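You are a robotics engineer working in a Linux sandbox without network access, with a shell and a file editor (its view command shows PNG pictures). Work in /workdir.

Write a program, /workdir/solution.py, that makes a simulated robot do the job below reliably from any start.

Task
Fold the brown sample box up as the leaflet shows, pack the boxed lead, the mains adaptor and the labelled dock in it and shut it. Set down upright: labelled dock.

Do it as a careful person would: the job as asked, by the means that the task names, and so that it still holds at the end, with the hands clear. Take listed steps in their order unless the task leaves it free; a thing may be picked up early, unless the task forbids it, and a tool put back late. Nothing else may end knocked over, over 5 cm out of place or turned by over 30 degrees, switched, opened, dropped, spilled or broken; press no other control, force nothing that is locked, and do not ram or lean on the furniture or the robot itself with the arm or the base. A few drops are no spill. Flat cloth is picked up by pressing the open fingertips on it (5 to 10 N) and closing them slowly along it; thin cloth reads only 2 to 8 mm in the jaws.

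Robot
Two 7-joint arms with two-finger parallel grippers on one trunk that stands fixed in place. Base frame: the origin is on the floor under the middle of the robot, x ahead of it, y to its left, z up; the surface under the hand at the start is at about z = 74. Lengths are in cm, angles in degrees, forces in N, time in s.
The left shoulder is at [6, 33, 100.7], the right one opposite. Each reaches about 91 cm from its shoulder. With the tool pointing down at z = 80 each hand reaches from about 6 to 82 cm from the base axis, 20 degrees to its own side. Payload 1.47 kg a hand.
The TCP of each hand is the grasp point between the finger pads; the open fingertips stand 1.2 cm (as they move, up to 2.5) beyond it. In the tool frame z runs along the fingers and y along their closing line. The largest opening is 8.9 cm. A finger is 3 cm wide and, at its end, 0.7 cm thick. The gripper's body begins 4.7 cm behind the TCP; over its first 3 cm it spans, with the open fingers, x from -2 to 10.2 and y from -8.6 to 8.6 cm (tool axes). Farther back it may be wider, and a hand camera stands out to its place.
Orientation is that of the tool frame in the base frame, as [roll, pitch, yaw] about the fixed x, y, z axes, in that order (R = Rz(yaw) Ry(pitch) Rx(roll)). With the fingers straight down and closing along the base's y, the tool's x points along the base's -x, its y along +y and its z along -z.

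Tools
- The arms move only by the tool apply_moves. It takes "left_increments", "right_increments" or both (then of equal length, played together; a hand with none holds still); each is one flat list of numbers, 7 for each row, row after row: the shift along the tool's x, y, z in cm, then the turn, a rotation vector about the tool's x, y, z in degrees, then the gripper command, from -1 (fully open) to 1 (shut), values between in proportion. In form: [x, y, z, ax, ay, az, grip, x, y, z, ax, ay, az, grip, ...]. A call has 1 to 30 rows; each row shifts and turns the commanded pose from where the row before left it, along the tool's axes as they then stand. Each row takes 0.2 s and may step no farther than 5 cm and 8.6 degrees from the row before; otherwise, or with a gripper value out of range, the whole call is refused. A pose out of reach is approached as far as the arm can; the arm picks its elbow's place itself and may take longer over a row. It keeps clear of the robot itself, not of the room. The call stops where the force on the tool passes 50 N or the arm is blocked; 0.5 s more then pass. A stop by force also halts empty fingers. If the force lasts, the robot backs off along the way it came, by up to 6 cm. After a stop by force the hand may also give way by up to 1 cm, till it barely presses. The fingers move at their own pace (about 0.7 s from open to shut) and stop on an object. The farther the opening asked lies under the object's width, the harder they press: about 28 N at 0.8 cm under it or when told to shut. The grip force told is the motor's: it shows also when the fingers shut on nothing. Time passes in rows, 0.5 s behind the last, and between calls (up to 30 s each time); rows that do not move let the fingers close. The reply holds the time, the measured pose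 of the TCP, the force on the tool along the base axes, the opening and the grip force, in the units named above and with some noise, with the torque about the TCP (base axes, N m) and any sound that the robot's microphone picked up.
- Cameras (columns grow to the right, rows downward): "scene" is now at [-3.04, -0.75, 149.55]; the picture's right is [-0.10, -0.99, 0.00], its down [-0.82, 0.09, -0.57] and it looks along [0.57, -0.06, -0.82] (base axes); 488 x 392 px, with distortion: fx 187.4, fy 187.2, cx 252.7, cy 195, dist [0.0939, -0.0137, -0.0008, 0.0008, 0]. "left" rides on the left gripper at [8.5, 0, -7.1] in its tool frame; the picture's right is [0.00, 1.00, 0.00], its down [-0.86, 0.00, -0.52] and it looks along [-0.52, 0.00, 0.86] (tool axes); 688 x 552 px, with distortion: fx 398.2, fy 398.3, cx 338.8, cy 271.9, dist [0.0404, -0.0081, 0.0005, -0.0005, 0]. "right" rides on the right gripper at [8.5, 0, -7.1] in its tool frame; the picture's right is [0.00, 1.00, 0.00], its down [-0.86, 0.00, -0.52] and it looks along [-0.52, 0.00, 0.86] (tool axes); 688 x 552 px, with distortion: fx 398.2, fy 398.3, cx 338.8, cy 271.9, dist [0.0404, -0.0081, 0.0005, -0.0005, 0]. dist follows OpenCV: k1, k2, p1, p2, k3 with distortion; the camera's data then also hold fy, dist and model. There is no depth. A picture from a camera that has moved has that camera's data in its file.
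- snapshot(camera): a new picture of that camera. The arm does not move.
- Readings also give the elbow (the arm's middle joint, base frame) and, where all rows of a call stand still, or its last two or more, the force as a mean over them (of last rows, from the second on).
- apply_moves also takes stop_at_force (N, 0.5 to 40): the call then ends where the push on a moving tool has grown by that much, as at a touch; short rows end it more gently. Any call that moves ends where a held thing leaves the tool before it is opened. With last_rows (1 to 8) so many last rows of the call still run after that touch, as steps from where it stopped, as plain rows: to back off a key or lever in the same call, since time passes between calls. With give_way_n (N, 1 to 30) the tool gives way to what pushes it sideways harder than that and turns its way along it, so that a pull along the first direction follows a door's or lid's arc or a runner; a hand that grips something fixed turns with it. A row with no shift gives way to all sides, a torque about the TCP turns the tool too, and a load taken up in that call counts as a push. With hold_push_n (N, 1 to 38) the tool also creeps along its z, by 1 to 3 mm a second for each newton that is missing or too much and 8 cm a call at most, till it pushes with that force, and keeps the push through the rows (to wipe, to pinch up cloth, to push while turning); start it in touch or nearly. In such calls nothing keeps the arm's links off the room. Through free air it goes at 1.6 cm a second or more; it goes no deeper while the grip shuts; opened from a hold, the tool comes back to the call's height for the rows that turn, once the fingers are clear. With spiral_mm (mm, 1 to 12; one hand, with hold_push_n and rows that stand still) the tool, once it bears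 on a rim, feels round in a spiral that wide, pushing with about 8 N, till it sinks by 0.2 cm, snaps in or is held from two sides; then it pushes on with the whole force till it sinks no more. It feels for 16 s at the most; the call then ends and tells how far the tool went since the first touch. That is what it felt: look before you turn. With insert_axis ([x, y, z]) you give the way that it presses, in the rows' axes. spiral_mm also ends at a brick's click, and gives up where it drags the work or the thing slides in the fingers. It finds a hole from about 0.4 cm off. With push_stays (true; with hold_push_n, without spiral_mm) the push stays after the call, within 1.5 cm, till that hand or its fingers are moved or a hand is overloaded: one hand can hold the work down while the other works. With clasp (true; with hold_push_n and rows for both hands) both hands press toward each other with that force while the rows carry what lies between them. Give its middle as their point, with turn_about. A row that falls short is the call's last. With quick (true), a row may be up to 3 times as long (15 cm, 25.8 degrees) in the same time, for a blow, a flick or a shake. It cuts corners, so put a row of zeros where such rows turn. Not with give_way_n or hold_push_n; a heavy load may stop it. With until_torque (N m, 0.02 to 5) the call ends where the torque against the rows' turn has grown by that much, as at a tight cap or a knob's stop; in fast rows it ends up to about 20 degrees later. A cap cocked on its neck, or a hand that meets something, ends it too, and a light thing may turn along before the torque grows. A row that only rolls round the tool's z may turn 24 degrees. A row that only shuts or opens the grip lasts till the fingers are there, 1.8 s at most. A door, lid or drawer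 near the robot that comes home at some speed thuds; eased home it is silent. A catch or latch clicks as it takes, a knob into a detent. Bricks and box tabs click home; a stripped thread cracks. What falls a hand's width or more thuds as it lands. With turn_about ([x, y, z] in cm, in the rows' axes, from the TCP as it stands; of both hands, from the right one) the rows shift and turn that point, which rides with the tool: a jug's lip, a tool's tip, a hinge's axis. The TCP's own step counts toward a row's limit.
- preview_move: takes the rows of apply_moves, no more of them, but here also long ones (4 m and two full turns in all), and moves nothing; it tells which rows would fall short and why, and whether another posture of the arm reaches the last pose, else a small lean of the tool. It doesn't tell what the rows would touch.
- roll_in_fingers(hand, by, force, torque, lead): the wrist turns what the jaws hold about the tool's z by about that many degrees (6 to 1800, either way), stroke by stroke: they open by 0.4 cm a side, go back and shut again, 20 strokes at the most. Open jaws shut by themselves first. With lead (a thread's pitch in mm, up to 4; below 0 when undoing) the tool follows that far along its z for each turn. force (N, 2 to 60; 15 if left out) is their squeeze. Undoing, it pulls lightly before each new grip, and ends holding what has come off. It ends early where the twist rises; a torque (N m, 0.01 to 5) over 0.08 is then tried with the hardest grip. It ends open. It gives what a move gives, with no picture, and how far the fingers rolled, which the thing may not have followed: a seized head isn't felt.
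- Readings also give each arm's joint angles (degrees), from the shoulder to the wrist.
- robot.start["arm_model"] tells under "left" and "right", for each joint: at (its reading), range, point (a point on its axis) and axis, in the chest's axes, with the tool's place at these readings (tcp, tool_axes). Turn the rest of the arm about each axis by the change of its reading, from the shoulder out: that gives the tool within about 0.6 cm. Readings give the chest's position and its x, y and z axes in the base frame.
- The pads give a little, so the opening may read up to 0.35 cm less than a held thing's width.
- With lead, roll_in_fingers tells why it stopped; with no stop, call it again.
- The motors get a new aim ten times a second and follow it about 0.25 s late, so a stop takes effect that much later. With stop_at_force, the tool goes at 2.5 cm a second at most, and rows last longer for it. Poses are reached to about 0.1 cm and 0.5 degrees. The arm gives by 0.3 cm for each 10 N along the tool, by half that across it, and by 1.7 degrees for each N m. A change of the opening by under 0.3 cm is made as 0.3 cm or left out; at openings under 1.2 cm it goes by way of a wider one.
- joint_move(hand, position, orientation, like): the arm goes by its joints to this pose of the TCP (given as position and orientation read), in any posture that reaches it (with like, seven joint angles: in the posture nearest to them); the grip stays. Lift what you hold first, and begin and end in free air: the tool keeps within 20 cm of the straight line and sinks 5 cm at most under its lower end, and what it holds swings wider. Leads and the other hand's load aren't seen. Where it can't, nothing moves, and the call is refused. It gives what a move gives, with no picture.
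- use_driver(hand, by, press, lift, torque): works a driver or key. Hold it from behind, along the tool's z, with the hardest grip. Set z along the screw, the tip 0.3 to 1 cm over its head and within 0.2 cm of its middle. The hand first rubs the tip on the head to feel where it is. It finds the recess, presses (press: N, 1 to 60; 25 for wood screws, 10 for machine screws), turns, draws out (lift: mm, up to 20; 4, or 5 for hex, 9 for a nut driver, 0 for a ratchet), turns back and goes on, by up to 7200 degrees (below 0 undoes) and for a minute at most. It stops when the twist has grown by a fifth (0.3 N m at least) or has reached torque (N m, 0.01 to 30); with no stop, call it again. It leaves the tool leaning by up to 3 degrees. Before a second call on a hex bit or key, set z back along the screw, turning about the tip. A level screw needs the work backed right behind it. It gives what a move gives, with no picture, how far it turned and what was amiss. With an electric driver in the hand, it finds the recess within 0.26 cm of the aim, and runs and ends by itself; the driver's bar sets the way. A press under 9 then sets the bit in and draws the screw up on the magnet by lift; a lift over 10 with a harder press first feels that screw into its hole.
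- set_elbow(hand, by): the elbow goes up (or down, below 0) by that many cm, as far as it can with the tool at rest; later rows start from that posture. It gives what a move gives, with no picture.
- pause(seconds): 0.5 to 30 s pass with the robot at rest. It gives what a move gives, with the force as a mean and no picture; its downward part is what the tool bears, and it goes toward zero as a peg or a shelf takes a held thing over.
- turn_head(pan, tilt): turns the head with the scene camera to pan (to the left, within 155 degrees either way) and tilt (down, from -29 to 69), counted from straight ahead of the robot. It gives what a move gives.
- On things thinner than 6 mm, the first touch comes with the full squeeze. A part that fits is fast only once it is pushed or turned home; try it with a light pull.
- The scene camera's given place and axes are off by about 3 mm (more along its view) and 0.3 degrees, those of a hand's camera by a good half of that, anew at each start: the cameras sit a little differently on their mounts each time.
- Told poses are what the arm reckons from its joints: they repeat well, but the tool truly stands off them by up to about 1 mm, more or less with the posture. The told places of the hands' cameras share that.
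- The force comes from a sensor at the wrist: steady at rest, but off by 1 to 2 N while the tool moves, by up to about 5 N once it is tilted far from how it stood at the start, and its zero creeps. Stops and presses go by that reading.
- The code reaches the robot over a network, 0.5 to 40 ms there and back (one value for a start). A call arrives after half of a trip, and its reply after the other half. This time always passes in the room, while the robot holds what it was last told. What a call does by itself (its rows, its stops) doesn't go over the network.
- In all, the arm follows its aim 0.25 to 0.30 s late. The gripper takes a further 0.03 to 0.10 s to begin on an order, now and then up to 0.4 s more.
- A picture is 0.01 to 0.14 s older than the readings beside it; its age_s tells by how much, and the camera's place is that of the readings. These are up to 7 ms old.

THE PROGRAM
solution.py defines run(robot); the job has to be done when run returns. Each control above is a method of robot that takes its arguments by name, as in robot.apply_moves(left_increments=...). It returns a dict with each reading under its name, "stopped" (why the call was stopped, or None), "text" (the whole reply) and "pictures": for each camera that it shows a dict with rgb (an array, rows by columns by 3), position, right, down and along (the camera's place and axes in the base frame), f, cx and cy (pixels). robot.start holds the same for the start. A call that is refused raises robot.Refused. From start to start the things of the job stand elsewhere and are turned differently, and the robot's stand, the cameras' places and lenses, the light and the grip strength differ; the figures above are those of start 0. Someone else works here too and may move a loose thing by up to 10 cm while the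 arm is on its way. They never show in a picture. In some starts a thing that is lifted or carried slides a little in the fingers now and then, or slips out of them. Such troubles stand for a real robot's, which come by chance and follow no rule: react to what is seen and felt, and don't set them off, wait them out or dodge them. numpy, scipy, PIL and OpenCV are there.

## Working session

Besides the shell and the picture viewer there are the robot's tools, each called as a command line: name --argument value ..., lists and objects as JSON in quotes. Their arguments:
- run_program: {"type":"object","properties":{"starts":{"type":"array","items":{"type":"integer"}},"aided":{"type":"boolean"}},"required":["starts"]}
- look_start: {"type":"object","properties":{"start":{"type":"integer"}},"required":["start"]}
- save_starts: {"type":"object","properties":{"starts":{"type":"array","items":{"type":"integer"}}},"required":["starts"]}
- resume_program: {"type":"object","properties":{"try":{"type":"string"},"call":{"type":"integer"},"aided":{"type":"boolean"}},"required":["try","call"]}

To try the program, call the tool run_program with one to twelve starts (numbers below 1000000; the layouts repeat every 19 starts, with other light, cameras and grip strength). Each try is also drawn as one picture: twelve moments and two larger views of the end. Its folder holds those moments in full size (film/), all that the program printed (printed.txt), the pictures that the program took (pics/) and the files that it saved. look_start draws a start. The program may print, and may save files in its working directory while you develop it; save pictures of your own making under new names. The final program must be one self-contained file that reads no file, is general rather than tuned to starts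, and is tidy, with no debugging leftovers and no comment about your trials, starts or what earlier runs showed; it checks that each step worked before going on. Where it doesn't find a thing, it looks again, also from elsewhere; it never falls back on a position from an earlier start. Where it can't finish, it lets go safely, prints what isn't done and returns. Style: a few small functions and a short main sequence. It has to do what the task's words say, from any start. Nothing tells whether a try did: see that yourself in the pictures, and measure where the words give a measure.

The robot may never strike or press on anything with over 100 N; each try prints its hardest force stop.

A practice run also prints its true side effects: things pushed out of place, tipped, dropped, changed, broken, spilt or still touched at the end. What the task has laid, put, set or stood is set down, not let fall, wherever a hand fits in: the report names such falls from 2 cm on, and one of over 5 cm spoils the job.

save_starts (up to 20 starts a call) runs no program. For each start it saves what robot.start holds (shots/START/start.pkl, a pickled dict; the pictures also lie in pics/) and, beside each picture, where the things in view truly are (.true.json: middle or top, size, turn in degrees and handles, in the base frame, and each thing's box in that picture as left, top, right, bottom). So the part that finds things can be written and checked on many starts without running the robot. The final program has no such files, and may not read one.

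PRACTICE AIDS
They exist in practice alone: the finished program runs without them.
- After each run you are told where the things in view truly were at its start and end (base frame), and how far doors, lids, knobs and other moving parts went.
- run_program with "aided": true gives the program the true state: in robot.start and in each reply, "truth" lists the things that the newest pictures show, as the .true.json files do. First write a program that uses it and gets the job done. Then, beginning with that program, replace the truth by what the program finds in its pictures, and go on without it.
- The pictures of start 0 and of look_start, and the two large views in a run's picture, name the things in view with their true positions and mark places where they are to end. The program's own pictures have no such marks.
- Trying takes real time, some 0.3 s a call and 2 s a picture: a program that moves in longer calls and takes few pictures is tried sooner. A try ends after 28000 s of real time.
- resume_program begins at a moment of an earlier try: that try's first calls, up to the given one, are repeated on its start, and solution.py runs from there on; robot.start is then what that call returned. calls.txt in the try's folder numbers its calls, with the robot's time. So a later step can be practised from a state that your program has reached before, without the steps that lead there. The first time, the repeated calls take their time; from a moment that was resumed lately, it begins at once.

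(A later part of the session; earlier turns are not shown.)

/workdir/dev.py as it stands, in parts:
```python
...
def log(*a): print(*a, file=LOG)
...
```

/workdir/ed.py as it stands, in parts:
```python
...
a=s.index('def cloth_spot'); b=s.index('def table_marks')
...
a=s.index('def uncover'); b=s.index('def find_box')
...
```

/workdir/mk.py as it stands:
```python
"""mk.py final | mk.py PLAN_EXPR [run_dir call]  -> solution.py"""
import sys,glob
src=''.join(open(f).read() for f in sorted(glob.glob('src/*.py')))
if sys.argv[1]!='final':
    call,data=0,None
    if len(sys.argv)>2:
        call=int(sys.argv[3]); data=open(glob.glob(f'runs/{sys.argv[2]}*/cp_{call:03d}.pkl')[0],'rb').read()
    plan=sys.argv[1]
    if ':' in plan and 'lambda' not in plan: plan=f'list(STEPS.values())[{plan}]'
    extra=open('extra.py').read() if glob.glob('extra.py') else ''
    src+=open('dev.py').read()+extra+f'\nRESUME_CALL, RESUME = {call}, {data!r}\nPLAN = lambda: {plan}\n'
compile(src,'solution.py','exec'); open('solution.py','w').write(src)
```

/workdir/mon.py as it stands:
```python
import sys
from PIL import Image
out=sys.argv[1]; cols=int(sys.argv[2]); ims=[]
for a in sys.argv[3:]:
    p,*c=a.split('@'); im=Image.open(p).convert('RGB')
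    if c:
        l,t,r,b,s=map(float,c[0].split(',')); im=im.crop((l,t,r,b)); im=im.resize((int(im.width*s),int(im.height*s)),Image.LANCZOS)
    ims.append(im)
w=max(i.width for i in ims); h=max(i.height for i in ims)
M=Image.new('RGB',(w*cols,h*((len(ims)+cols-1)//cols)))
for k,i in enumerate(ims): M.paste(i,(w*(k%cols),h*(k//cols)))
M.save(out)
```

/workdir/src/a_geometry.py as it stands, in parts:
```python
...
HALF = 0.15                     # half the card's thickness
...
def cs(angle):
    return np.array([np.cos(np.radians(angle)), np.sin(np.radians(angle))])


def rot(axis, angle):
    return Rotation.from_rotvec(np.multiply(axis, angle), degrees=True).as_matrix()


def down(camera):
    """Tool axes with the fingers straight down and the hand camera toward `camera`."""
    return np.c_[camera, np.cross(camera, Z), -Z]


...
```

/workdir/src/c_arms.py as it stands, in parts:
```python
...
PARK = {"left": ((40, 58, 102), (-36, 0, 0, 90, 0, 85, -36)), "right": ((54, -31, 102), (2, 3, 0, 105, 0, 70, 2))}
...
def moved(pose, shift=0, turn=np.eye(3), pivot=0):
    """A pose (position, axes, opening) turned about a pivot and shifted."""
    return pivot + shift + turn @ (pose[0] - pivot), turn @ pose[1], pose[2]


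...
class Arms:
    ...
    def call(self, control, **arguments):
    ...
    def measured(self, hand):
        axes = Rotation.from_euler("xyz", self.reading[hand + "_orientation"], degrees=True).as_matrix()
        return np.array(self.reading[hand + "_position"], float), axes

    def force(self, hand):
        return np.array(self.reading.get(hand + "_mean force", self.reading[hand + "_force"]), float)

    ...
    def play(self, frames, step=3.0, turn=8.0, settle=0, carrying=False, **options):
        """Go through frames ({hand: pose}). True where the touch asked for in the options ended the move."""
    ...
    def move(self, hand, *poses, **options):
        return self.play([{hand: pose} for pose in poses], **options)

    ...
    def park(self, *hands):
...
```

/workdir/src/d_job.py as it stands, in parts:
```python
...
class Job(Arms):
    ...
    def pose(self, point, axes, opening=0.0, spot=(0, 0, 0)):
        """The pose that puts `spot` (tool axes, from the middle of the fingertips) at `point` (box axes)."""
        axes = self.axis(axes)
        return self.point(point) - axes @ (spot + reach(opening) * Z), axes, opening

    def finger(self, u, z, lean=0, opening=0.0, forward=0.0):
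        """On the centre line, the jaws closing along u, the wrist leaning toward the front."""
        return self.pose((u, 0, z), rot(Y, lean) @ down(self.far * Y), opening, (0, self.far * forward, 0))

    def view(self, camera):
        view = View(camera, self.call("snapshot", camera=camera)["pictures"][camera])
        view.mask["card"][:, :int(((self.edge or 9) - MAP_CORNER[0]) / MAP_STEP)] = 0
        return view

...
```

```bash
cd /workdir; for d in runs/064_start*; do n=$(grep -n "STEP shut" $d/log.txt | cut -d: -f1); echo "== $d"; tail -n +$n $d/log.txt | grep -E "FIT" | head -1 | sed 's/.*err/err/' | cut -c1-130; tail -n +$n $d/log.txt | grep close_lid | sed -n '7,13p' | sed -E 's/^[0-9]+ [0-9]+s apply +close_lid<shut//; s/ w[0-9.]+\/[0-9]+//g; s/(lead|adaptor|dock)\[[^]]*\]//g' | cut -c1-170; done; grep -n -B6 -A3 "Not yet" runs/064_start105/log.txt | cut -c1-220
```

```text
== runs/064_start105
err(0.0,0.1,-0.2) tilt 0/0 fr=89/90 to=90/84 in=90/96 ba=27/27 fl=57/57 s+=90/89 w+=92/91 e++=86/90 e-+=86/84 s-=89/89 w-=91/90 e+
 l[47.   6.8 85.8] F[-0.6  1.6  1.9] {ba=90 li=58}  
 r[47.5 -9.8 89.2] F[-0.1 -1.1  0.2]   
 l[47.1  5.  84.8] F[0.  3.5 3.9] r[47.4 -7.3 83.1] F[ 0.8 -4.3 -0.9] {li=71 fl=110}  
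 l[47.2  4.5 84.4] F[-0.3  5.2  6. ] r[47.4 -7.3 82.5] F[-0.5 -4.7  4.3] {li=74 fl=111}  
 r[47.5 -9.2 80. ] F[ 0.5 -3.6  0.5] {li=78 fl=98}  
 l[47.2 -0.2 82.2] F[-1.2  2.7  6.9] {li=92 fl=88 e-+=92}  
 l[47.2 -0.2 82.2] F[-3.3  4.  11.7]   
== runs/064_start106
err(0.0,0.1,-0.2) tilt 0/0 fr=91/90 to=90/86 in=90/94 ba=25/26 fl=58/57 s+=88/89 w+=91/90 e++=88/90 e-+=86/85 s-=90/89 w-=93/92 e+
 r[46.5 13.1 85.7] F[-0.7 -1.7  1.5] {ba=90 li=61}  
 l[47.2 29.4 89.3] F[-0.5 -0.6  0.1]   
 l[47.1 26.9 83.4] F[ 1.   3.7 -1.3] r[46.7 14.7 84.7] F[-1.6 -5.2  5.6] {li=72 fl=110 box[ 47.   17.8  74.1 179.    0. ]}  
 l[47.1 27.  82.4] F[ 0.8  3.1 -2.3] r[46.8 15.3 84.3] F[-1.5 -5.2  6.3] {li=76}  
 l[47.1 28.7 80.2] F[ 0.1  0.8 -0.4] {ba=89 li=80 fl=96}  
 r[46.7 20.  82.4] F[-2.5 -3.9  9.3] {ba=90 li=92 fl=88 e-+=92}  
 r[46.7 20.1 82.4] F[-3.5 -4.5 11.8]   
== runs/064_start107
err(0.0,0.1,0.1) tilt 0/0 fr=90/90 to=90/90 in=90/90 ba=26/26 fl=57/57 s+=90/90 w+=90/90 e++=88/90 e-+=85/85 s-=90/90 w-=92/92 e+-
 r[42.5 16.6 85.9] F[-1.  -1.2 -0.9] {ba=90 li=58}  
 l[43.1 33.2 89.2] F[ 0.8 -0.4 -0.2]   
 l[43.1 30.7 83.3] F[ 1.9  3.2 -0.8] r[42.6 18.4 84.9] F[-0.5 -3.2  1.4] {li=70 fl=110 box[ 43.   21.5  74.1 179.    0. ]   }  
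 l[43.  30.8 82.5] F[0.8 3.  1.6] r[42.6 19.1 84.5] F[-1.4 -3.4  2. ] {li=74}  
 l[43.2 32.6 80.1] F[1.1 1.8 0.3] {li=77 fl=98}  
 r[42.6 23.7 82.2] F[-1.5 -1.8  2. ] {li=92 fl=88}  
 r[42.6 23.8 82.2] F[-4.3 -5.3 11.2]   
== runs/064_start108
err(0.0,-0.0,0.2) tilt 0/0 fr=90/90 to=90/90 in=90/90 ba=26/27 fl=57/57 s+=90/90 w+=91/90 e++=86/90 e-+=86/85 s-=90/90 w-=92/91 e+
 r[43.1 16.3 85.9] F[ 1.1 -2.4  1.4] {to=90 ba=90 li=55 e-+=90 e--=90   }  
 l[43.1 33.2 89.3] F[ 0.4 -0.4  0.5]   
 l[43.1 30.7 83.3] F[ 0.9  2.3 -0.6] r[43.2 18.2 84.9] F[ 0.9 -3.8  3.3] {li=68 fl=112 box[ 43.1  21.8  74.1 180.    0. ]}  
 l[43.1 30.8 82.5] F[1.1 2.1 3.1] r[43.3 18.8 84.5] F[ 0.5 -4.6  4.3] {li=72 fl=113 }  
 l[43.1 32.6 80.1] F[ 1.   2.  -0.4] {li=74 fl=99 }  
 r[43.3 23.4 82.2] F[ 1.  -0.8  1.5] {ba=88 li=94 fl=86 box[ 43.   21.4  74.1 179.    0. ]}  
 r[43.3 23.6 82.1] F[-0.4 -1.5 10.9] {ba=90 li=92 fl=88}  
== runs/064_start109
err(0.0,-0.1,-0.3) tilt 0/0 fr=90/90 to=90/89 in=90/90 ba=26/27 fl=56/56 s+=92/90 w+=92/91 e++=86/90 e-+=85/85 s-=90/90 w-=93/92 e
 r[42.7 17.9 85.9] F[-1.4 -1.7  2.1] {ba=90 li=58}  
 l[43.4 34.2 89.1] F[-0.6  0.4  1.2]   
 l[43.3 31.8 83.2] F[ 1.   3.4 -0.3] r[42.9 19.7 84.9] F[-1.  -3.9  3.9] {li=71 fl=110}  
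 l[43.3 31.9 82.3] F[-0.8  3.3  3.2] r[42.9 20.3 84.5] F[-1.1 -4.5  4.6] {li=75}  
 l[43.4 33.6 80. ] F[-1.   3.   1.2] {li=77 fl=98}  
 r[42.9 25.  82.2] F[-1.7 -2.2  5.6] {li=92 fl=88}  
 r[42.9 25.  82.2] F[-3.4 -4.3 11.4]   
== runs/064_start98
err(-0.1,0.1,-0.5) tilt 0/0 fr=89/90 to=90/90 in=90/90 ba=25/27 fl=55/56 s+=90/90 w+=90/90 e++=86/90 e-+=85/84 s-=90/90 w-=91/92 e
 r[43.1 16.6 85.8] F[ 0.6 -1.   3.1] {ba=90 li=58   }  
 l[43.  33.2 89.3] F[0.1 0.7 1.4]   
 l[43.  30.7 83.3] F[0.3 3.6 0.8] r[43.3 18.4 84.9] F[ 0.1 -2.9  5.2] {li=70 fl=110}  
 l[43.  30.8 82.5] F[-0.2  4.1  1.9] r[43.3 19.  84.5] F[ 0.3 -3.6  6.6] {li=74 fl=112}  
 l[43.1 32.6 80.2] F[-0.2  3.6  1.9] {to=89 li=77 fl=98}  
 r[43.2 23.7 82.2] F[-1.  -1.4  6.5] {li=92 fl=88 e--=92}  
 r[43.2 23.7 82.2] F[-1.5 -2.9 11.4]   
595-516 1119s apply  rise<park<survey r[ 55.1 -21.5  98. ] F[ 0.1 -0.8 -0.3] w3.1/0   
596-517 1121s joint  swing<park<survey r[ 54.  -31.  101.9] F[ 0.2 -0.9 -0.3] w3.1/0 q[ 14   0 -12 108   0  72   2] e[ 11.4 -32.8 130. ]   
597-518 1122s turn_  survey<pack_item<pack    
598-519 1122s snaps scene view<dev_view<survey    
599-   FIT 82cm 0.1s (47.2,2.1,-88.8) err(0.1,-0.1,-0.8) tilt 0/0 fr=86/90 to=90/84 in=90/96 ba=25/27 fl=57/57 s+=91/89 w+=92/91 e++=86/90 e-+=86/84 s-=89/89 w-=91/90 e+-=85/90 e--=85/83
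600-520 1126s apply  pack_item<pack l[ 40.  58. 102.] F[ 0.1 -0.  -0.2] w8.9/0 r[ 54.  -31.  101.9] F[ 0.2 -0.9 -0.3] w8.9/0   
601:##  Not yet: stopped in row 6 (right hand): the held thing left the tool; the commanded pose is now the measured one
602-521 1127s apply  grip<locate<pack_item r[ 54.  -31.  101.9] F[ 0.1 -0.9 -0.3] w8.9/0   
603-522 1128s joint  swing<hover<locate r[ 57.3 -30.9 102. ] F[ 0.2 -0.9 -0.2] w8.9/0 q[ 14  -7 -11 123  -4  45   5] e[  7.6 -33.6 130.4]   
604-523 1128s snaps right view<dev_view<sight    
--
614-531 1144s apply  rise<park<survey r[ 51.1 -11.8  98. ] F[-0.1 -1.1 -0.4] w3.1/0   
615-532 1146s joint  swing<park<survey r[ 54.  -31.1 102. ] F[ 0.1 -1.  -0.4] w3.1/0 q[ 20   0 -18 108   0  72   2] e[ 11.3 -32.8 130. ]   
616-533 1147s turn_  survey<pack_item<pack    
617-534 1147s snaps scene view<dev_view<survey    
618-   FIT 80cm 0.1s (47.2,2.1,-88.8) err(0.1,-0.1,-0.8) tilt 0/0 fr=86/90 to=90/84 in=90/96 ba=26/27 fl=57/57 s+=91/89 w+=92/91 e++=86/90 e-+=86/84 s-=89/89 w-=91/90 e+-=85/90 e--=85/83
619-535 1150s apply  pack_item<pack l[ 40.  58. 102.] F[-0.1  0.2 -0.2] w8.9/0 r[ 54. -31. 102.] F[ 0.  -0.8 -0.2] w8.9/0   
620:##  Not yet: stopped in row 12 (right hand): the held thing left the tool; the commanded pose is now the measured one
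621-536 1151s apply  grip<locate<pack_item r[ 54. -31. 102.] F[-0.1 -0.8 -0.3] w8.9/0   
622-537 1152s joint  swing<hover<locate r[ 57.6 -29.9 102. ] F[ 0.4 -1.1 -0.2] w8.9/0 q[ 12  -6  -8 122  -3  45   6] e[  8.  -33.3 130.4]   
623-538 1152s snaps right view<dev_view<sight    
```

```bash
cd /workdir && sed -n '578,660p' runs/064_start105/log.txt | grep -v -E "turn_|snaps|FIT|joint " | cut -c1-230; P=runs/064_start105/pics; ls $P | grep right.png | tail -12 | tr '\n' ' '
```

```text
   ITEM mains adaptor score 0.95 (43.3,-1.6,-88) ([43.3, -1.5, 75.6], -89.0, 0)
== CP 503 pack_item<pack
504 1098s apply  rise<park<locate r[43.4 -1.7 98. ] F[ 0.2 -0.9 -0.3] w5.2/0   
506 1103s apply  grip<locate<pack_item r[ 54. -31. 102.] F[ 0.1 -0.9 -0.3] w8.9/0   
   ITEM labelled dock score 0.83 (55.0,-21.9,106) ([55.0, -21.8, 76.8], -165.0, 0)
   ITEM labelled dock score 0.96 (55.3,-22.1,106) ([55.0, -21.8, 76.8], -165.0, 0)
511 1109s apply  pick<pack_item<pack r[ 55.2 -22.1  84.4] F[ 0.1 -0.6 -0.1] w6.4/0   
512 1113s apply  pick<pack_item<pack r[ 55.3 -22.1  77. ] F[ 0.1 -0.7 -0.4] w6.4/0   
513 1114s apply  grip<pick<pack_item r[ 55.3 -22.   77. ] F[-0.1 -0.7 -0.1] w4.4/28   
514 1116s apply  carry<pack_item<pack r[ 55.  -21.5  85.2] F[ 0.1 -1.2 -0.3] w3.1/0 {dock[ 55.8 -22.5  76.8 180.    0. ]} STOP stopped in row 6 (right hand): the held thing left the tool; the commanded pose is now the measured one
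515 1118s apply  rise<park<survey r[ 55.  -21.5  92. ] F[ 0.  -0.9 -0.4] w3.1/0   
516 1119s apply  rise<park<survey r[ 55.1 -21.5  98. ] F[ 0.1 -0.8 -0.3] w3.1/0   
520 1126s apply  pack_item<pack l[ 40.  58. 102.] F[ 0.1 -0.  -0.2] w8.9/0 r[ 54.  -31.  101.9] F[ 0.2 -0.9 -0.3] w8.9/0   
##  Not yet: stopped in row 6 (right hand): the held thing left the tool; the commanded pose is now the measured one
521 1127s apply  grip<locate<pack_item r[ 54.  -31.  101.9] F[ 0.1 -0.9 -0.3] w8.9/0   
   ITEM labelled dock score 0.94 (55.8,-22.8,-91) ([55.8, -22.5, 76.8], 180.0, 0)
   ITEM labelled dock score 0.95 (55.9,-22.8,-91) ([55.8, -22.5, 76.8], 180.0, 0)
526 1133s apply  pick<pack_item<pack r[ 55.9 -22.8  84.4] F[ 0.1 -0.9 -0.1] w6.4/0   
527 1136s apply  pick<pack_item<pack r[ 56.  -22.8  77. ] F[ 0.  -0.9 -0.2] w6.4/0   
528 1138s apply  grip<pick<pack_item r[ 56.  -22.8  77. ] F[ 0.1 -0.9  0.2] w4.4/28   
529 1141s apply  carry<pack_item<pack r[ 51.  -11.8  85.2] F[ 0.1 -1.2 -0.4] w3.1/0 {dock[ 49.9 -13.   76.5 139.    1. ]} STOP stopped in row 12 (right hand): the held thing left the tool; the commanded pose is now the measured on
530 1142s apply  rise<park<survey r[ 51.  -11.8  92. ] F[ 0.  -1.  -0.4] w3.1/0   
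531 1144s apply  rise<park<survey r[ 51.1 -11.8  98. ] F[-0.1 -1.1 -0.4] w3.1/0   
535 1150s apply  pack_item<pack l[ 40.  58. 102.] F[-0.1  0.2 -0.2] w8.9/0 r[ 54. -31. 102.] F[ 0.  -0.8 -0.2] w8.9/0   
##  Not yet: stopped in row 12 (right hand): the held thing left the tool; the commanded pose is now the measured one
536 1151s apply  grip<locate<pack_item r[ 54. -31. 102.] F[-0.1 -0.8 -0.3] w8.9/0   
   ITEM labelled dock score 0.00 (55.9,-22.8,-91) ([49.8, -13.0, 76.4], 139.0, 0)
540 1155s apply  grip<locate<pack_item r[ 54. -31. 102.] F[ 0.  -1.  -0.3] w8.9/0   
   ITEM labelled dock score 0.80 (49.8,-13.7,-126) ([49.8, -13.0, 76.4], 139.0, 0)
   ITEM labelled dock score 0.82 (49.5,-13.8,-130) ([49.8, -13.0, 76.4], 139.0, 0)
545 1161s apply  pick<pack_item<pack r[ 49.5 -13.8  84.4] F[-0.3 -0.9  0.2] w6.4/0   
546 1165s apply  pick<pack_item<pack r[ 49.5 -13.9  77. ] F[-0.2 -1.  -0.1] w6.4/0   
547 1167s apply  grip<pick<pack_item r[ 49.5 -13.8  77. ] F[-0.5 -1.   0. ] w4.4/28   
548 1170s apply  carry<pack_item<pack r[43.3  5.4 85.3] F[-0.1 -0.9 -0.7] w4.4/28 {dock[  43.2    6.3   84.7 -179.     0. ]}  
550 1174s apply  set_down<carry<pack_item r[43.3  5.4 78.2] F[-0.1 -1.  -0.7] w4.4/28 {dock[  43.2    6.3   77.6 -179.     0. ]}  
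551 1177s apply  set_down<carry<pack_item r[43.3  5.4 77.3] F[-0.4 -1.3  0.1] w4.4/28 {dock[  43.2    6.3   76.7 -179.     0. ]} STOP stopped in row 10 (right hand): the force on the tool changed by as much as was asked; the comma
552 1178s apply  grip<set_down<carry r[43.3  5.4 77.3] F[-0.2 -0.9 -0.2] w5.8/0   
553 1180s apply  rise<pack_item<pack r[43.4  5.3 94.1] F[-0.3 -0.9 -0.4] w5.8/0   
   ITEM labelled dock score 0.90 (43.4,5.1,-89) ([43.2, 6.3, 76.7], -179.0, 0)
== CP 554 STEP shut
== CP 554 shut
555 1186s apply  travel<above<look r[ 47.2  -2.8 100.3] F[-0.3 -1.  -0.3] w0.0/23 q[ 34   7   2 102   0  71 125] e[ 13.2 -27.9 129.1]   
558 1189s apply  travel<close_lid<shut r[ 47.5 -13.   80.1] F[ 0.  -1.2  0. ] w7.0/0 q[ 23  14  -6 134  55  38  59] e[ 17.2 -28.9 128. ]   
559 1191s apply  close_lid<shut r[47.5 -8.9 80. ] F[ 0.2 -1.4  0. ] w7.1/0   
560 1194s apply  travel<close_lid<shut l[46.  39.5 84.1] F[-0.3 -0.3  0.5] w0.0/22 q[-27  16  -3 125  43  72 -55] e[ 17.6  39.2 127.4]   
561 1196s apply  close_lid<shut l[46.1 33.5 77.8] F[-0.3  0.1  0.3] w0.0/23   
562 1203s apply  close_lid<shut l[46.7 14.1 87.9] F[-0.5  1.   1. ] w0.0/23 {ba=84 li=5 e-+=89 e--=89}  
563 1204s apply  close_lid<shut l[46.8 13.5 87.2] F[0.  0.6 0.6] w0.0/23 {ba=86}  
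564 1209s apply  close_lid<shut l[47.   6.8 85.8] F[-0.6  1.6  1.9] w0.0/23 {ba=90 li=58}  
565 1212s apply  close_lid<shut r[47.5 -9.8 89.2] F[-0.1 -1.1  0.2] w7.0/0   
566 1218s apply  close_lid<shut l[47.1  5.  84.8] F[0.  3.5 3.9] w0.0/22 r[47.4 -7.3 83.1] F[ 0.8 -4.3 -0.9] w7.1/0 {li=71 fl=110}  
567 1220s apply  close_lid<shut l[47.2  4.5 84.4] F[-0.3  5.2  6. ] w0.0/23 r[47.4 -7.3 82.5] F[-0.5 -4.7  4.3] w7.1/1 {li=74 fl=111}  
534_right.png 544_right.png 549_right.png 551_right.png 564_right.png 566_right.png 579_right.png 583_right.png 585_right.png 595_right.png 597_right.png 618_right.png 
```

```bash
cd /workdir && cat > extra.py <<'EOF'

def probe(job):
    front, back = "left", "right"
    def ahead(u, z):
        return job.pose((u, 0, z), rot(Y, 30) @ down(X), 7, (-1.6, 0, 0))
    def behind(wall, lid, along, lean=55):
        point = (-8.65, HALF) + 6.3 * cs(180 - wall) + along * cs(180 - wall - lid) + HALF * cs(270 - wall - lid)
        return job.finger(*point, -lean, forward=0.6)
    def on_flap(lid, flap, along):
        return ahead(*((-8.65, 6.45) + 16.31 * cs(90 - lid) + along * cs(90 - lid - flap) + HALF * cs(180 - lid - flap)))
    p, R = job.measured(front)
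    M = R @ (rot(Y, 30) @ down(X)).T
    job.state.update(x=0, y=0, yaw=np.degrees(np.arctan2(M[1, 0], M[0, 0])))
    d = p - on_flap(60, 35, 4.3)[0]
    job.state.update(x=d[0], y=d[1])
    log("state", d, job.state["yaw"], "back", job.measured(back)[0], behind(91, 55, 7.9)[0], job.force(back))
    job.aim = {front: on_flap(60, 35, 4.3), back: behind(91, 55, 7.9)}
    job.view("scene"); job.view("left")
    tuck = ((60, 58, 4.3), (61, 70, 4.1), (62, 82, 3.9), (63, 94, 3.7), (65, 105, 3.5), (70, 105, 3.3), (75, 105, 3.1))
    job.play([{front: on_flap(*stage), back: behind(91, stage[0] - 3, 2 + stage[0] / 10)} for stage in tuck], step=0.25, settle=2)
    job.view("scene"); job.view("left")
    job.move(front, ahead(12, 9), ahead(12, 5.3), ahead(9, 5.3), step=1.5)
    job.view("scene"); job.view("left")
    job.move(back, *[behind(91, lid, 9.5 + (lid - 72) / 4.5, 55 - (lid - 72) / 1.2) for lid in (78, 83, 87, 89)], step=0.3, stop_at_force=14)
    job.view("scene"); job.view("left")
EOF
python3 mk.py '[probe]'
```

```text
(no output)
```

resume_program --try "runs/063_start98" --call 460 --aided true

```text
start 98: the program ran to its end; ended at 1061 s after 14 calls; force stops 0; side effects: sample box front is still touched; sample box lid is still touched; sample box flap is still touched; picture: runs/065_start98/film.png
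truly, at the start (base frame, cm): brown sample box middle [47.6, 16.8, 74.1], turned -151.0 degrees; boxed lead middle [41.6, -42.3, 75.4], turned 121.0 degrees; brown sample box inside top [47.7, 16.6, 74.3], turned -151.0 degrees; mains adaptor middle [48.8, -38.3, 75.7], turned 116.0 degrees; labelled dock middle [56.3, -34.3, 76.8], turned 123.0 degrees; brown sample box back wall middle [53.3, 6.4, 74.1], turned to -0.0 degrees (shut 90.0, open 0.0); brown sample box right back ear middle [40.5, 0.0, 74.1], turned to 0.0 degrees (shut 90.0, open 0.0); brown sample box right side middle [35.0, 9.9, 74.1], turned to 0.0 degrees (shut 90.0, open 0.0); brown sample box lid middle [58.8, -3.4, 74.1], turned to 0.0 degrees (shut 90.0, open 0.0); brown sample box right lid wing middle [47.5, -10.1, 74.1], turned to 0.0 degrees (shut 90.0, open 0.0); brown sample box front wall middle [41.8, 27.1, 74.1], turned to -0.0 degrees (shut 90.0, open 0.0); brown sample box right front ear middle [29.6, 19.7, 74.1], turned to -0.0 degrees (shut 90.0, open 0.0); brown sample box left back ear middle [65.5, 13.9, 74.1], turned to 0.0 degrees (shut 90.0, open 0.0); brown sample box left side middle [60.1, 23.7, 74.1], turned to 0.0 degrees (shut 90.0, open 0.0); brown sample box wall top middle [40.2, 30.2, 74.1], turned to -0.0 degrees (shut 90.0, open 0.0); brown sample box left lid wing middle [70.5, 2.6, 74.1], turned to 0.0 degrees (shut 90.0, open 0.0)
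truly, at the end (base frame, cm): brown sample box middle [43.6, 22.0, 74.1], turned -180.0 degrees; brown sample box lid middle [43.6, 21.1, 83.2], turned to 70.1 degrees (shut 90.0, open 0.0); brown sample box wall top middle [43.5, 30.4, 80.5], turned to 89.1 degrees (shut 90.0, open 0.0); brown sample box front wall middle [43.5, 30.7, 77.3], turned to 89.6 degrees (shut 90.0, open 0.0); brown sample box inner wall middle [43.5, 30.0, 77.4], turned to 90.2 degrees (shut 90.0, open 0.0); brown sample box lid flap middle [43.5, 30.6, 83.8], turned to 68.9 degrees (shut 90.0, open 0.0); brown sample box back wall middle [43.6, 13.4, 77.3], turned to 90.4 degrees (shut 90.0, open 0.0); brown sample box left lid wing middle [54.2, 22.4, 81.0], turned to 91.8 degrees (shut 90.0, open 0.0); brown sample box right lid wing middle [32.8, 22.2, 81.0], turned to 89.6 degrees (shut 90.0, open 0.0); brown sample box left back ear middle [51.9, 13.8, 77.3], turned to 90.0 degrees (shut 90.0, open 0.0); brown sample box right back ear middle [35.4, 13.7, 77.3], turned to 90.0 degrees (shut 90.0, open 0.0); brown sample box left side middle [54.8, 22.1, 77.3], turned to 89.2 degrees (shut 90.0, open 0.0); brown sample box right side middle [32.4, 22.0, 77.3], turned to 89.5 degrees (shut 90.0, open 0.0); grey t-shirt middle [82.8, 51.6, 78.4], its own corners (two of the hem, then the upper outer ends) [[83.5, 42.3, 74.3], [80.9, 52.7, 74.2], [95.2, 43.6, 75.2], [76.8, 44.8, 74.1]], the middle of its top edge [85.9, 62.6, 74.4], 12% lying open
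truly, parts that move: brown sample box back wall turns from 90 (shut) to 0 (open) degrees: -0 at the start, -6.7 to 90.4 on the way, 90.4 at the end; brown sample box right back ear turns from 90 (shut) to 0 (open) degrees: 0 at the start, -46.3 to 144.4 on the way, 90 at the end; brown sample box right side turns from 90 (shut) to 0 (open) degrees: 0 at the start, 0 to 151.6 on the way, 89.5 at the end; brown sample box lid turns from 90 (shut) to 0 (open) degrees: 0 at the start, -1.5 to 70.5 on the way, 70.1 at the end; brown sample box right lid wing turns from 90 (shut) to 0 (open) degrees: 0 at the start, 0 to 152.6 on the way, 89.6 at the end; brown sample box front wall turns from 90 (shut) to 0 (open) degrees: -0 at the start, -0 to 90.4 on the way, 89.6 at the end; brown sample box right front ear turns from 90 (shut) to 0 (open) degrees: -0 at the start, -46.4 to 145.2 on the way, 89.6 at the end; brown sample box left back ear turns from 90 (shut) to 0 (open) degrees: 0 at the start, -27.9 to 142.2 on the way, 90 at the end
DONE
t=1060 calls=14 (43.0,21.1,89.5) err(-0.6,-0.9,-0.5) tilt 0/0 fr=0/90 to=0/89 in=0/90 ba=0/90 li=0/70 fl=0/69 s+=0/90 w+=0/90 e++=0/90 e-+=0/90 s-=0/89 w-=0/92 e+-=0/90 e--=0/90
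```

```bash
cd /workdir; cat runs/065_start98/log.txt | cut -c1-330; P=runs/065_start98/pics; ls $P | grep png | tr '\n' ' '; python3 mon.py v.png 4 $(ls $P/*_left.png | tail -4) $(ls $P/*_scene.png | tail -5 | head -4 | sed 's/$/@150,110,322,248,4/')
```

```text
== CP 0 STEP probe
state [43.  21.1  0. ] 89.5 back [42.9 16.1 86.1] [42.9 16.7 85.9] [-1.2 -0.7  5.5]
1 1046s snaps scene view<dev_view<probe  {fr=90 to=89 in=90 ba=90 li=52 fl=60 w+=90 e++=90 e-+=90 w-=92 e+-=90 e--=90}  
2 1046s snaps left view<dev_view<probe  {s+=90 s-=89}  
3 1053s apply  probe l[43.  30.6 83.1] F[ 0.7  2.9 -1.6] w7.0/0 r[43.2 17.9 85.5] F[ 0.6 -3.2  9.9] w0.0/22 {li=60 fl=115 box[ 43.3  22.6  74.1 180.    0. ] lead[ 47.1  22.4  75.3 -90.    0. ] adaptor[39.7 26.2 75.6 90.   0. ] dock[ 39.4  19.2  76.7 180.    0. ]}  
4 1055s apply  probe l[43.1 30.6 82.9] F[-4.  -1.1 14.3] w7.2/4 r[43.2 18.4 84.7] F[ 0.9 -3.8  7.3] w0.0/22 {li=68 fl=124}  
5 1055s snaps scene view<dev_view<probe    
6 1055s snaps left view<dev_view<probe    
7 1056s apply  probe l[43.  33.7 83.3] F[0.1 1.6 1.4] w7.0/0 {li=70 fl=83} STOP stopped in row 3 (left hand): the held thing left the tool; the commanded pose is now the measured one 
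8 1058s apply  probe l[43.2 32.9 80. ] F[ 0.4  8.7 -0.4] w7.0/1 {fl=70 box[ 43.4  21.9  74.1 180.    0. ] lead[ 47.3  21.6  75.3 -90.    0. ] adaptor[39.8 25.5 75.6 89.   0. ] dock[ 39.5  18.5  76.7 180.    0. ]}  
9 1058s snaps scene view<dev_view<probe    
10 1058s snaps left view<dev_view<probe    
11 1060s apply  probe r[43.6 19.1 85. ] F[-0.8 -1.   4.5] w0.0/22 {fl=69 box[  43.6   22.    74.1 -180.     0. ] dock[  39.7   18.6   76.7 -180.     0. ]} STOP stopped in row 7 (right hand): the force on the tool changed by as much as was asked; the commanded pose now lies on the row's line, as far along as the tool got 
12 1060s snaps scene view<dev_view<probe    
13 1060s snaps left view<dev_view<probe    
##  DONE
== CP 13 END
14 1060s snaps scene view<dev_view    
##  t=1060 calls=14 (43.0,21.1,89.5) err(-0.6,-0.9,-0.5) tilt 0/0 fr=0/90 to=0/89 in=0/90 ba=0/90 li=0/70 fl=0/69 s+=0/90 w+=0/90 e++=0/90 e-+=0/90 s-=0/89 w-=0/92 e+-=0/90 e--=0/90
517_scene.png 518_left.png 521_scene.png 522_left.png 525_scene.png 526_left.png 528_scene.png 529_left.png 530_scene.png 
```

View /workdir/v.png

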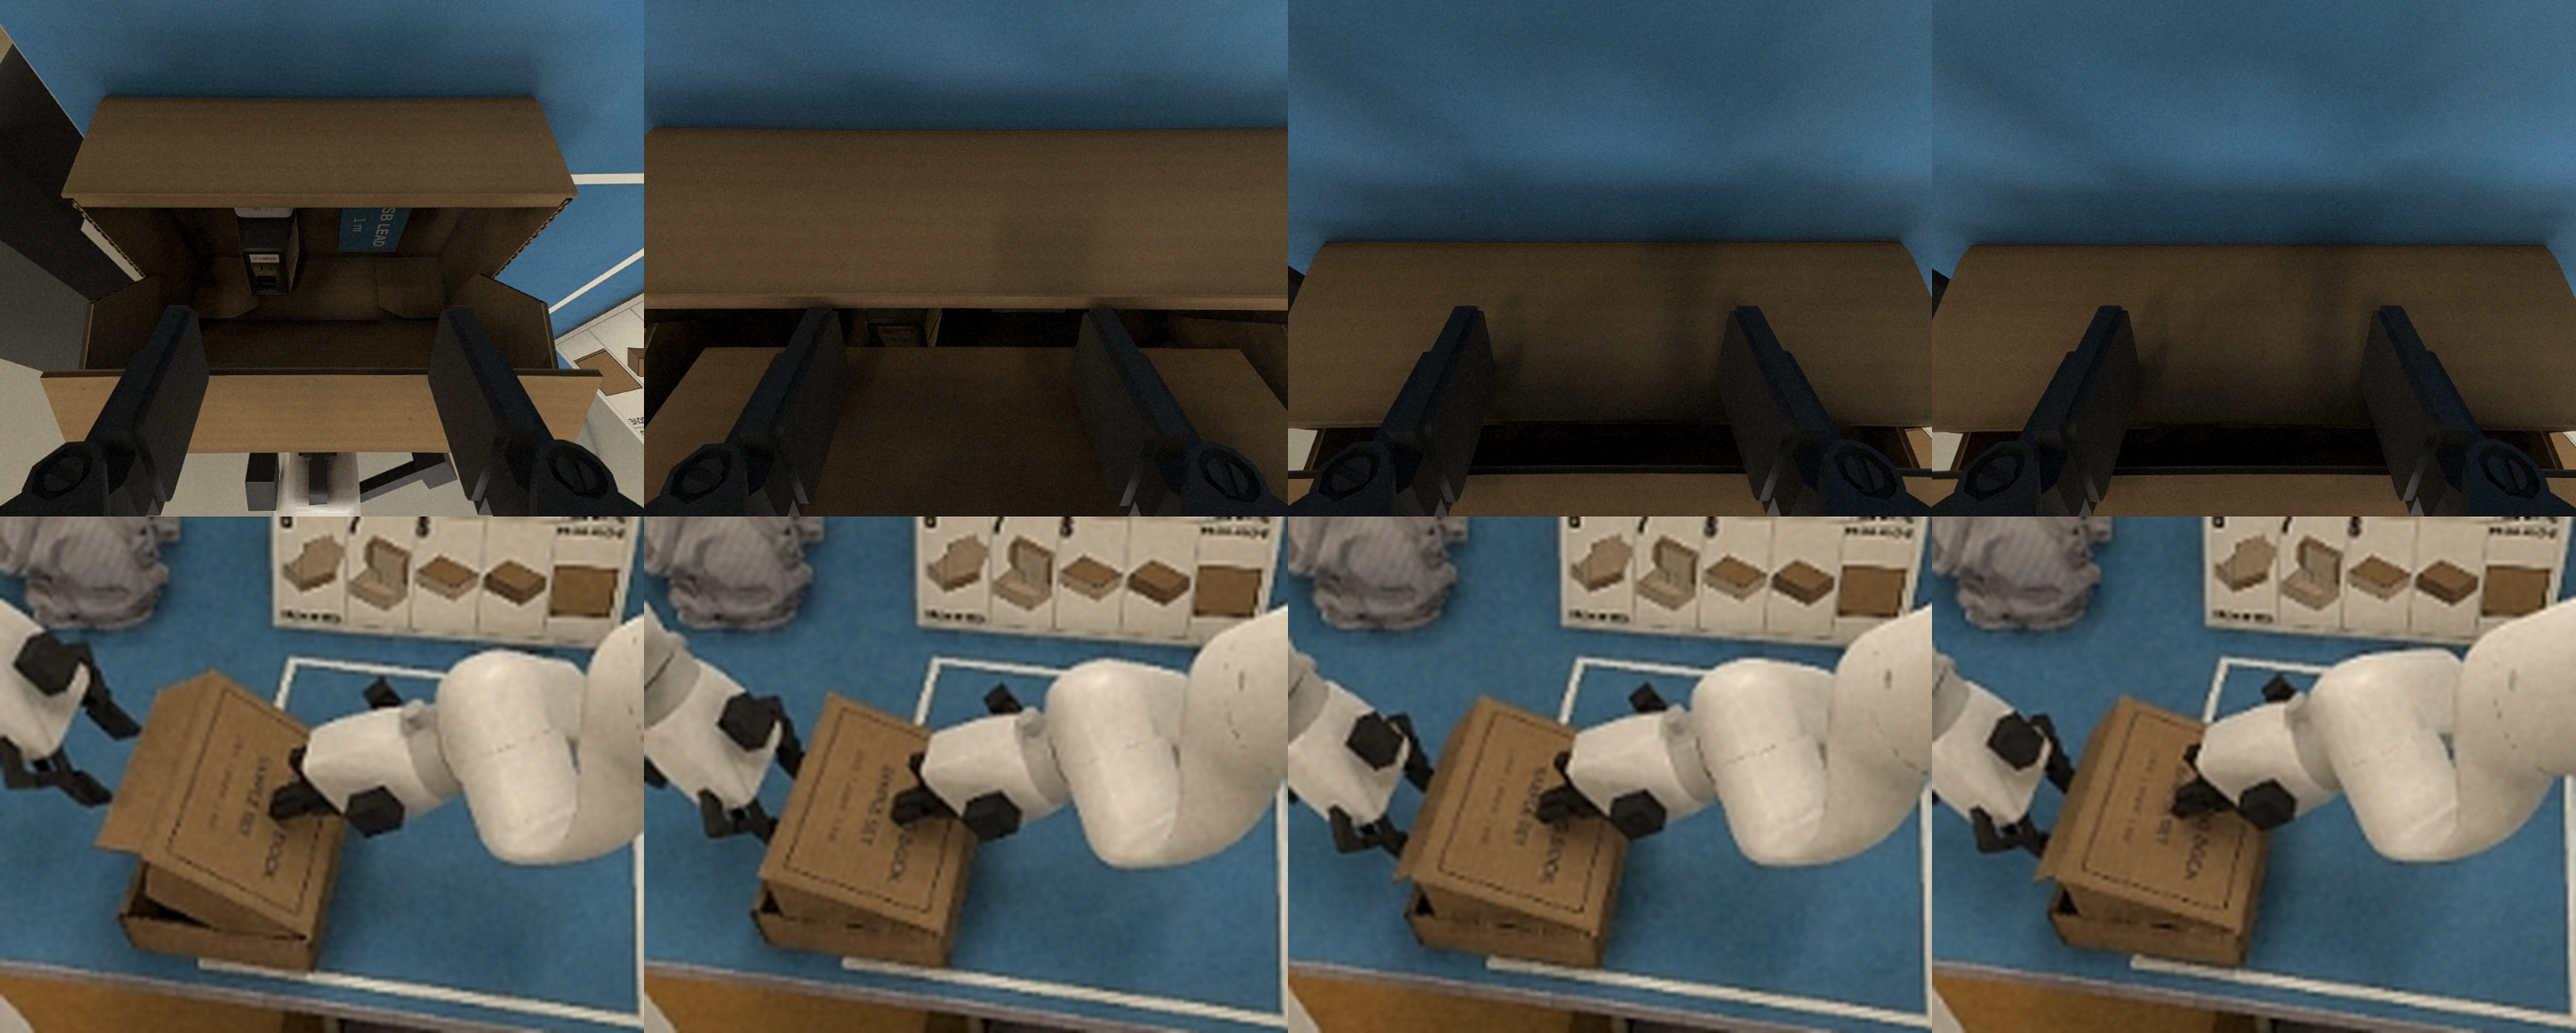

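```bash
cd /workdir && cp extra.py extra_probe.py.txt && cat > extra.py <<'EOF'

def err(job, hand, tag):
    p, R = job.measured(hand); a = job.aim[hand]
    e = Rotation.from_matrix(R @ a[1].T).as_rotvec(degrees=True)
    log("##", tag, hand, "dp", np.round(p - a[0], 2).tolist(), "dr", np.round(e, 2).tolist())
def drift(job):
    log({k: job.reading[k] for k in ("left_position", "left_orientation")})
    for mode in ("measured", "requested"):
        for hand, goal in (("right", (43, 14, 92)), ("left", (45, 10, 92))):
            job.park("left", "right")
            position, posture = PARK[hand]
            want = (np.array(position, float), down(X), job.aim[hand][2])
            keep = job.aim[hand]; job.aim[hand] = want
            err(job, hand, mode + " after joint_move")
            log(job.reading["text"][-400:] if mode == "measured" and hand == "right" else "")
            job.call("pause", seconds=1); err(job, hand, "  paused")
            if mode == "measured": job.aim[hand] = keep
            job.move(hand, job.aim[hand], settle=3); err(job, hand, "  still rows")
            axes = rot(X, 45 if hand == "right" else -30) @ down(X)
            job.move(hand, (np.array(goal, float), axes, 0), step=4, settle=1); err(job, hand, "  arrived")
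            job.call("pause", seconds=1); err(job, hand, "  paused")
            job.move(hand, moved(job.aim[hand], (-25 if hand == "right" else 25) * Y), step=4, settle=1); err(job, hand, "  back 25")
    job.park("left", "right")
EOF
python3 mk.py '[drift]'
```

```text
(no output)
```

run_program --starts '[98,105]' --aided true

```text
start 98: the program ran to its end; ended at 61 s after 31 calls; force stops 0; side effects: none; picture: runs/066_start98/film.png
truly, at the start (base frame, cm): brown sample box middle [47.6, 16.8, 74.1], turned -151.0 degrees; boxed lead middle [41.6, -42.3, 75.4], turned 121.0 degrees; brown sample box inside top [47.7, 16.6, 74.3], turned -151.0 degrees; mains adaptor middle [48.8, -38.3, 75.7], turned 116.0 degrees; labelled dock middle [56.3, -34.3, 76.8], turned 123.0 degrees; brown sample box back wall middle [53.3, 6.4, 74.1], turned to -0.0 degrees (shut 90.0, open 0.0); brown sample box right back ear middle [40.5, 0.0, 74.1], turned to 0.0 degrees (shut 90.0, open 0.0); brown sample box right side middle [35.0, 9.9, 74.1], turned to 0.0 degrees (shut 90.0, open 0.0); brown sample box lid middle [58.8, -3.4, 74.1], turned to 0.0 degrees (shut 90.0, open 0.0); brown sample box right lid wing middle [47.5, -10.1, 74.1], turned to 0.0 degrees (shut 90.0, open 0.0); brown sample box front wall middle [41.8, 27.1, 74.1], turned to -0.0 degrees (shut 90.0, open 0.0); brown sample box right front ear middle [29.6, 19.7, 74.1], turned to -0.0 degrees (shut 90.0, open 0.0); brown sample box left back ear middle [65.5, 13.9, 74.1], turned to 0.0 degrees (shut 90.0, open 0.0); brown sample box left side middle [60.1, 23.7, 74.1], turned to 0.0 degrees (shut 90.0, open 0.0); brown sample box wall top middle [40.2, 30.2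, 74.1], turned to -0.0 degrees (shut 90.0, open 0.0); brown sample box left lid wing middle [70.5, 2.6, 74.1], turned to 0.0 degrees (shut 90.0, open 0.0)
truly, at the end (base frame, cm): brown sample box middle [47.6, 16.8, 74.1], turned -151.0 degrees; boxed lead middle [41.6, -42.3, 75.4], turned 121.0 degrees; brown sample box inside top [47.7, 16.6, 74.3], turned -151.0 degrees; mains adaptor middle [48.8, -38.3, 75.7], turned 116.0 degrees; labelled dock middle [56.3, -34.3, 76.8], turned 123.0 degrees; yellow tray middle [48.8, -38.3, 74.6], turned 119.0 degrees; brown sample box lid flap middle [64.0, -12.9, 74.1], turned to -0.0 degrees (shut 90.0, open 0.0); brown sample box right lid wing middle [47.5, -10.1, 74.1], turned to 0.0 degrees (shut 90.0, open 0.0); brown sample box inner wall middle [38.5, 33.2, 74.1], turned to -0.0 degrees (shut 90.0, open 0.0); brown sample box wall top middle [40.2, 30.2, 74.1], turned to -0.0 degrees (shut 90.0, open 0.0); brown sample box lid middle [58.8, -3.4, 74.1], turned to 0.0 degrees (shut 90.0, open 0.0); brown sample box left front ear middle [54.6, 33.6, 74.1], turned to -0.0 degrees (shut 90.0, open 0.0); brown sample box front wall middle [41.8, 27.1, 74.1], turned to -0.0 degrees (shut 90.0, open 0.0); polishing cloth middle [84.4, -47.8, 76.2], its own corners [[84.2, -45.5, 74.3], [74.8, -48.6, 74.1], [86.6, -44.5, 79.1], [95.9, -49.1, 74.1]], 19% lying open; brown sample box right back ear middle [40.5, 0.0, 74.1], turned to 0.0 degrees (shut 90.0, open 0.0)
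truly, parts that move: brown sample box back wall turns from 90 (shut) to 0 (open) degrees: -0 at the start, -0 to -0 on the way, -0 at the end; brown sample box right back ear turns from 90 (shut) to 0 (open) degrees: 0 at the start, 0 to 0 on the way, 0 at the end; brown sample box right side turns from 90 (shut) to 0 (open) degrees: 0 at the start, 0 to 0 on the way, 0 at the end; brown sample box lid turns from 90 (shut) to 0 (open) degrees: 0 at the start, 0 to 0 on the way, 0 at the end; brown sample box right lid wing turns from 90 (shut) to 0 (open) degrees: 0 at the start, 0 to 0 on the way, 0 at the end; brown sample box front wall turns from 90 (shut) to 0 (open) degrees: -0 at the start, -0 to -0 on the way, -0 at the end; brown sample box right front ear turns from 90 (shut) to 0 (open) degrees: -0 at the start, -0 to -0 on the way, -0 at the end; brown sample box left back ear turns from 90 (shut) to 0 (open) degrees: 0 at the start, 0 to 0 on the way, 0 at the end
DONE
t=61 calls=31 (50.0,22.0,0.0) err(2.4,5.2,-119.0) tilt 0/0

start 105: the program ran to its end; ended at 59 s after 31 calls; force stops 0; side effects: none; picture: runs/066_start105/film.png
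truly, at the start (base frame, cm): brown sample box middle [57.1, 26.3, 74.1], turned -20.0 degrees; boxed lead middle [58.2, -38.2, 75.4], turned -167.0 degrees; brown sample box inside top [57.1, 26.5, 74.3], turned -20.0 degrees; mains adaptor middle [56.7, -30.2, 75.7], turned -172.0 degrees; labelled dock middle [55.0, -21.8, 76.8], turned -165.0 degrees; brown sample box left front ear middle [39.7, 20.8, 74.1], turned to -0.0 degrees (shut 90.0, open 0.0); brown sample box left side middle [43.6, 31.3, 74.1], turned to 0.0 degrees (shut 90.0, open 0.0); brown sample box front wall middle [52.9, 15.2, 74.1], turned to -0.0 degrees (shut 90.0, open 0.0); brown sample box wall top middle [51.7, 12.0, 74.1], turned to 0.0 degrees (shut 90.0, open 0.0); brown sample box inner wall middle [50.5, 8.8, 74.1], turned to 0.0 degrees (shut 90.0, open 0.0); yellow tray middle [56.7, -30.2, 74.6], turned -169.0 degrees; brown sample box left back ear middle [47.6, 41.9, 74.1], turned to 0.0 degrees (shut 90.0, open 0.0); brown sample box back wall middle [61.2, 37.4, 74.1], turned to -0.0 degrees (shut 90.0, open 0.0); brown sample box right front ear middle [66.5, 10.8, 74.1], turned to -0.0 degrees (shut 90.0, open 0.0); brown sample box right side middle [70.5, 21.3, 74.1], turned to 0.0 degrees (shut 90.0, open 0.0)
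truly, at the end (base frame, cm): brown sample box middle [57.1, 26.3, 74.1], turned -20.0 degrees; boxed lead middle [58.2, -38.2, 75.4], turned -167.0 degrees; brown sample box inside top [57.1, 26.5, 74.3], turned -20.0 degrees; mains adaptor middle [56.7, -30.2, 75.7], turned -172.0 degrees; labelled dock middle [55.0, -21.8, 76.8], turned -165.0 degrees; yellow tray middle [56.7, -30.2, 74.6], turned -169.0 degrees; brown sample box left lid wing middle [52.9, 53.0, 74.1], turned to 0.0 degrees (shut 90.0, open 0.0); brown sample box left back ear middle [47.6, 41.9, 74.1], turned to 0.0 degrees (shut 90.0, open 0.0); brown sample box left side middle [43.6, 31.3, 74.1], turned to 0.0 degrees (shut 90.0, open 0.0); brown sample box lid middle [65.1, 48.0, 74.1], turned to 0.0 degrees (shut 90.0, open 0.0); brown sample box lid flap middle [68.9, 58.2, 74.1], turned to -0.0 degrees (shut 90.0, open 0.0); brown sample box back wall middle [61.2, 37.4, 74.1], turned to -0.0 degrees (shut 90.0, open 0.0)
truly, parts that move: brown sample box left front ear turns from 90 (shut) to 0 (open) degrees: -0 at the start, -0 to -0 on the way, -0 at the end; brown sample box left side turns from 90 (shut) to 0 (open) degrees: 0 at the start, 0 to 0 on the way, 0 at the end; brown sample box front wall turns from 90 (shut) to 0 (open) degrees: -0 at the start, -0 to -0 on the way, -0 at the end; brown sample box wall top turns from 90 (shut) to 0 (open) degrees: 0 at the start, 0 to 0 on the way, 0 at the end; brown sample box inner wall turns from 90 (shut) to 0 (open) degrees: 0 at the start, 0 to 0 on the way, 0 at the end; brown sample box left back ear turns from 90 (shut) to 0 (open) degrees: 0 at the start, 0 to 0 on the way, 0 at the end; brown sample box back wall turns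 from 90 (shut) to 0 (open) degrees: -0 at the start, -0 to -0 on the way, -0 at the end; brown sample box right front ear turns from 90 (shut) to 0 (open) degrees: -0 at the start, -0 to -0 on the way, -0 at the end
DONE
t=59 calls=31 (50.0,22.0,0.0) err(-7.1,-4.3,110.0) tilt 0/0
```

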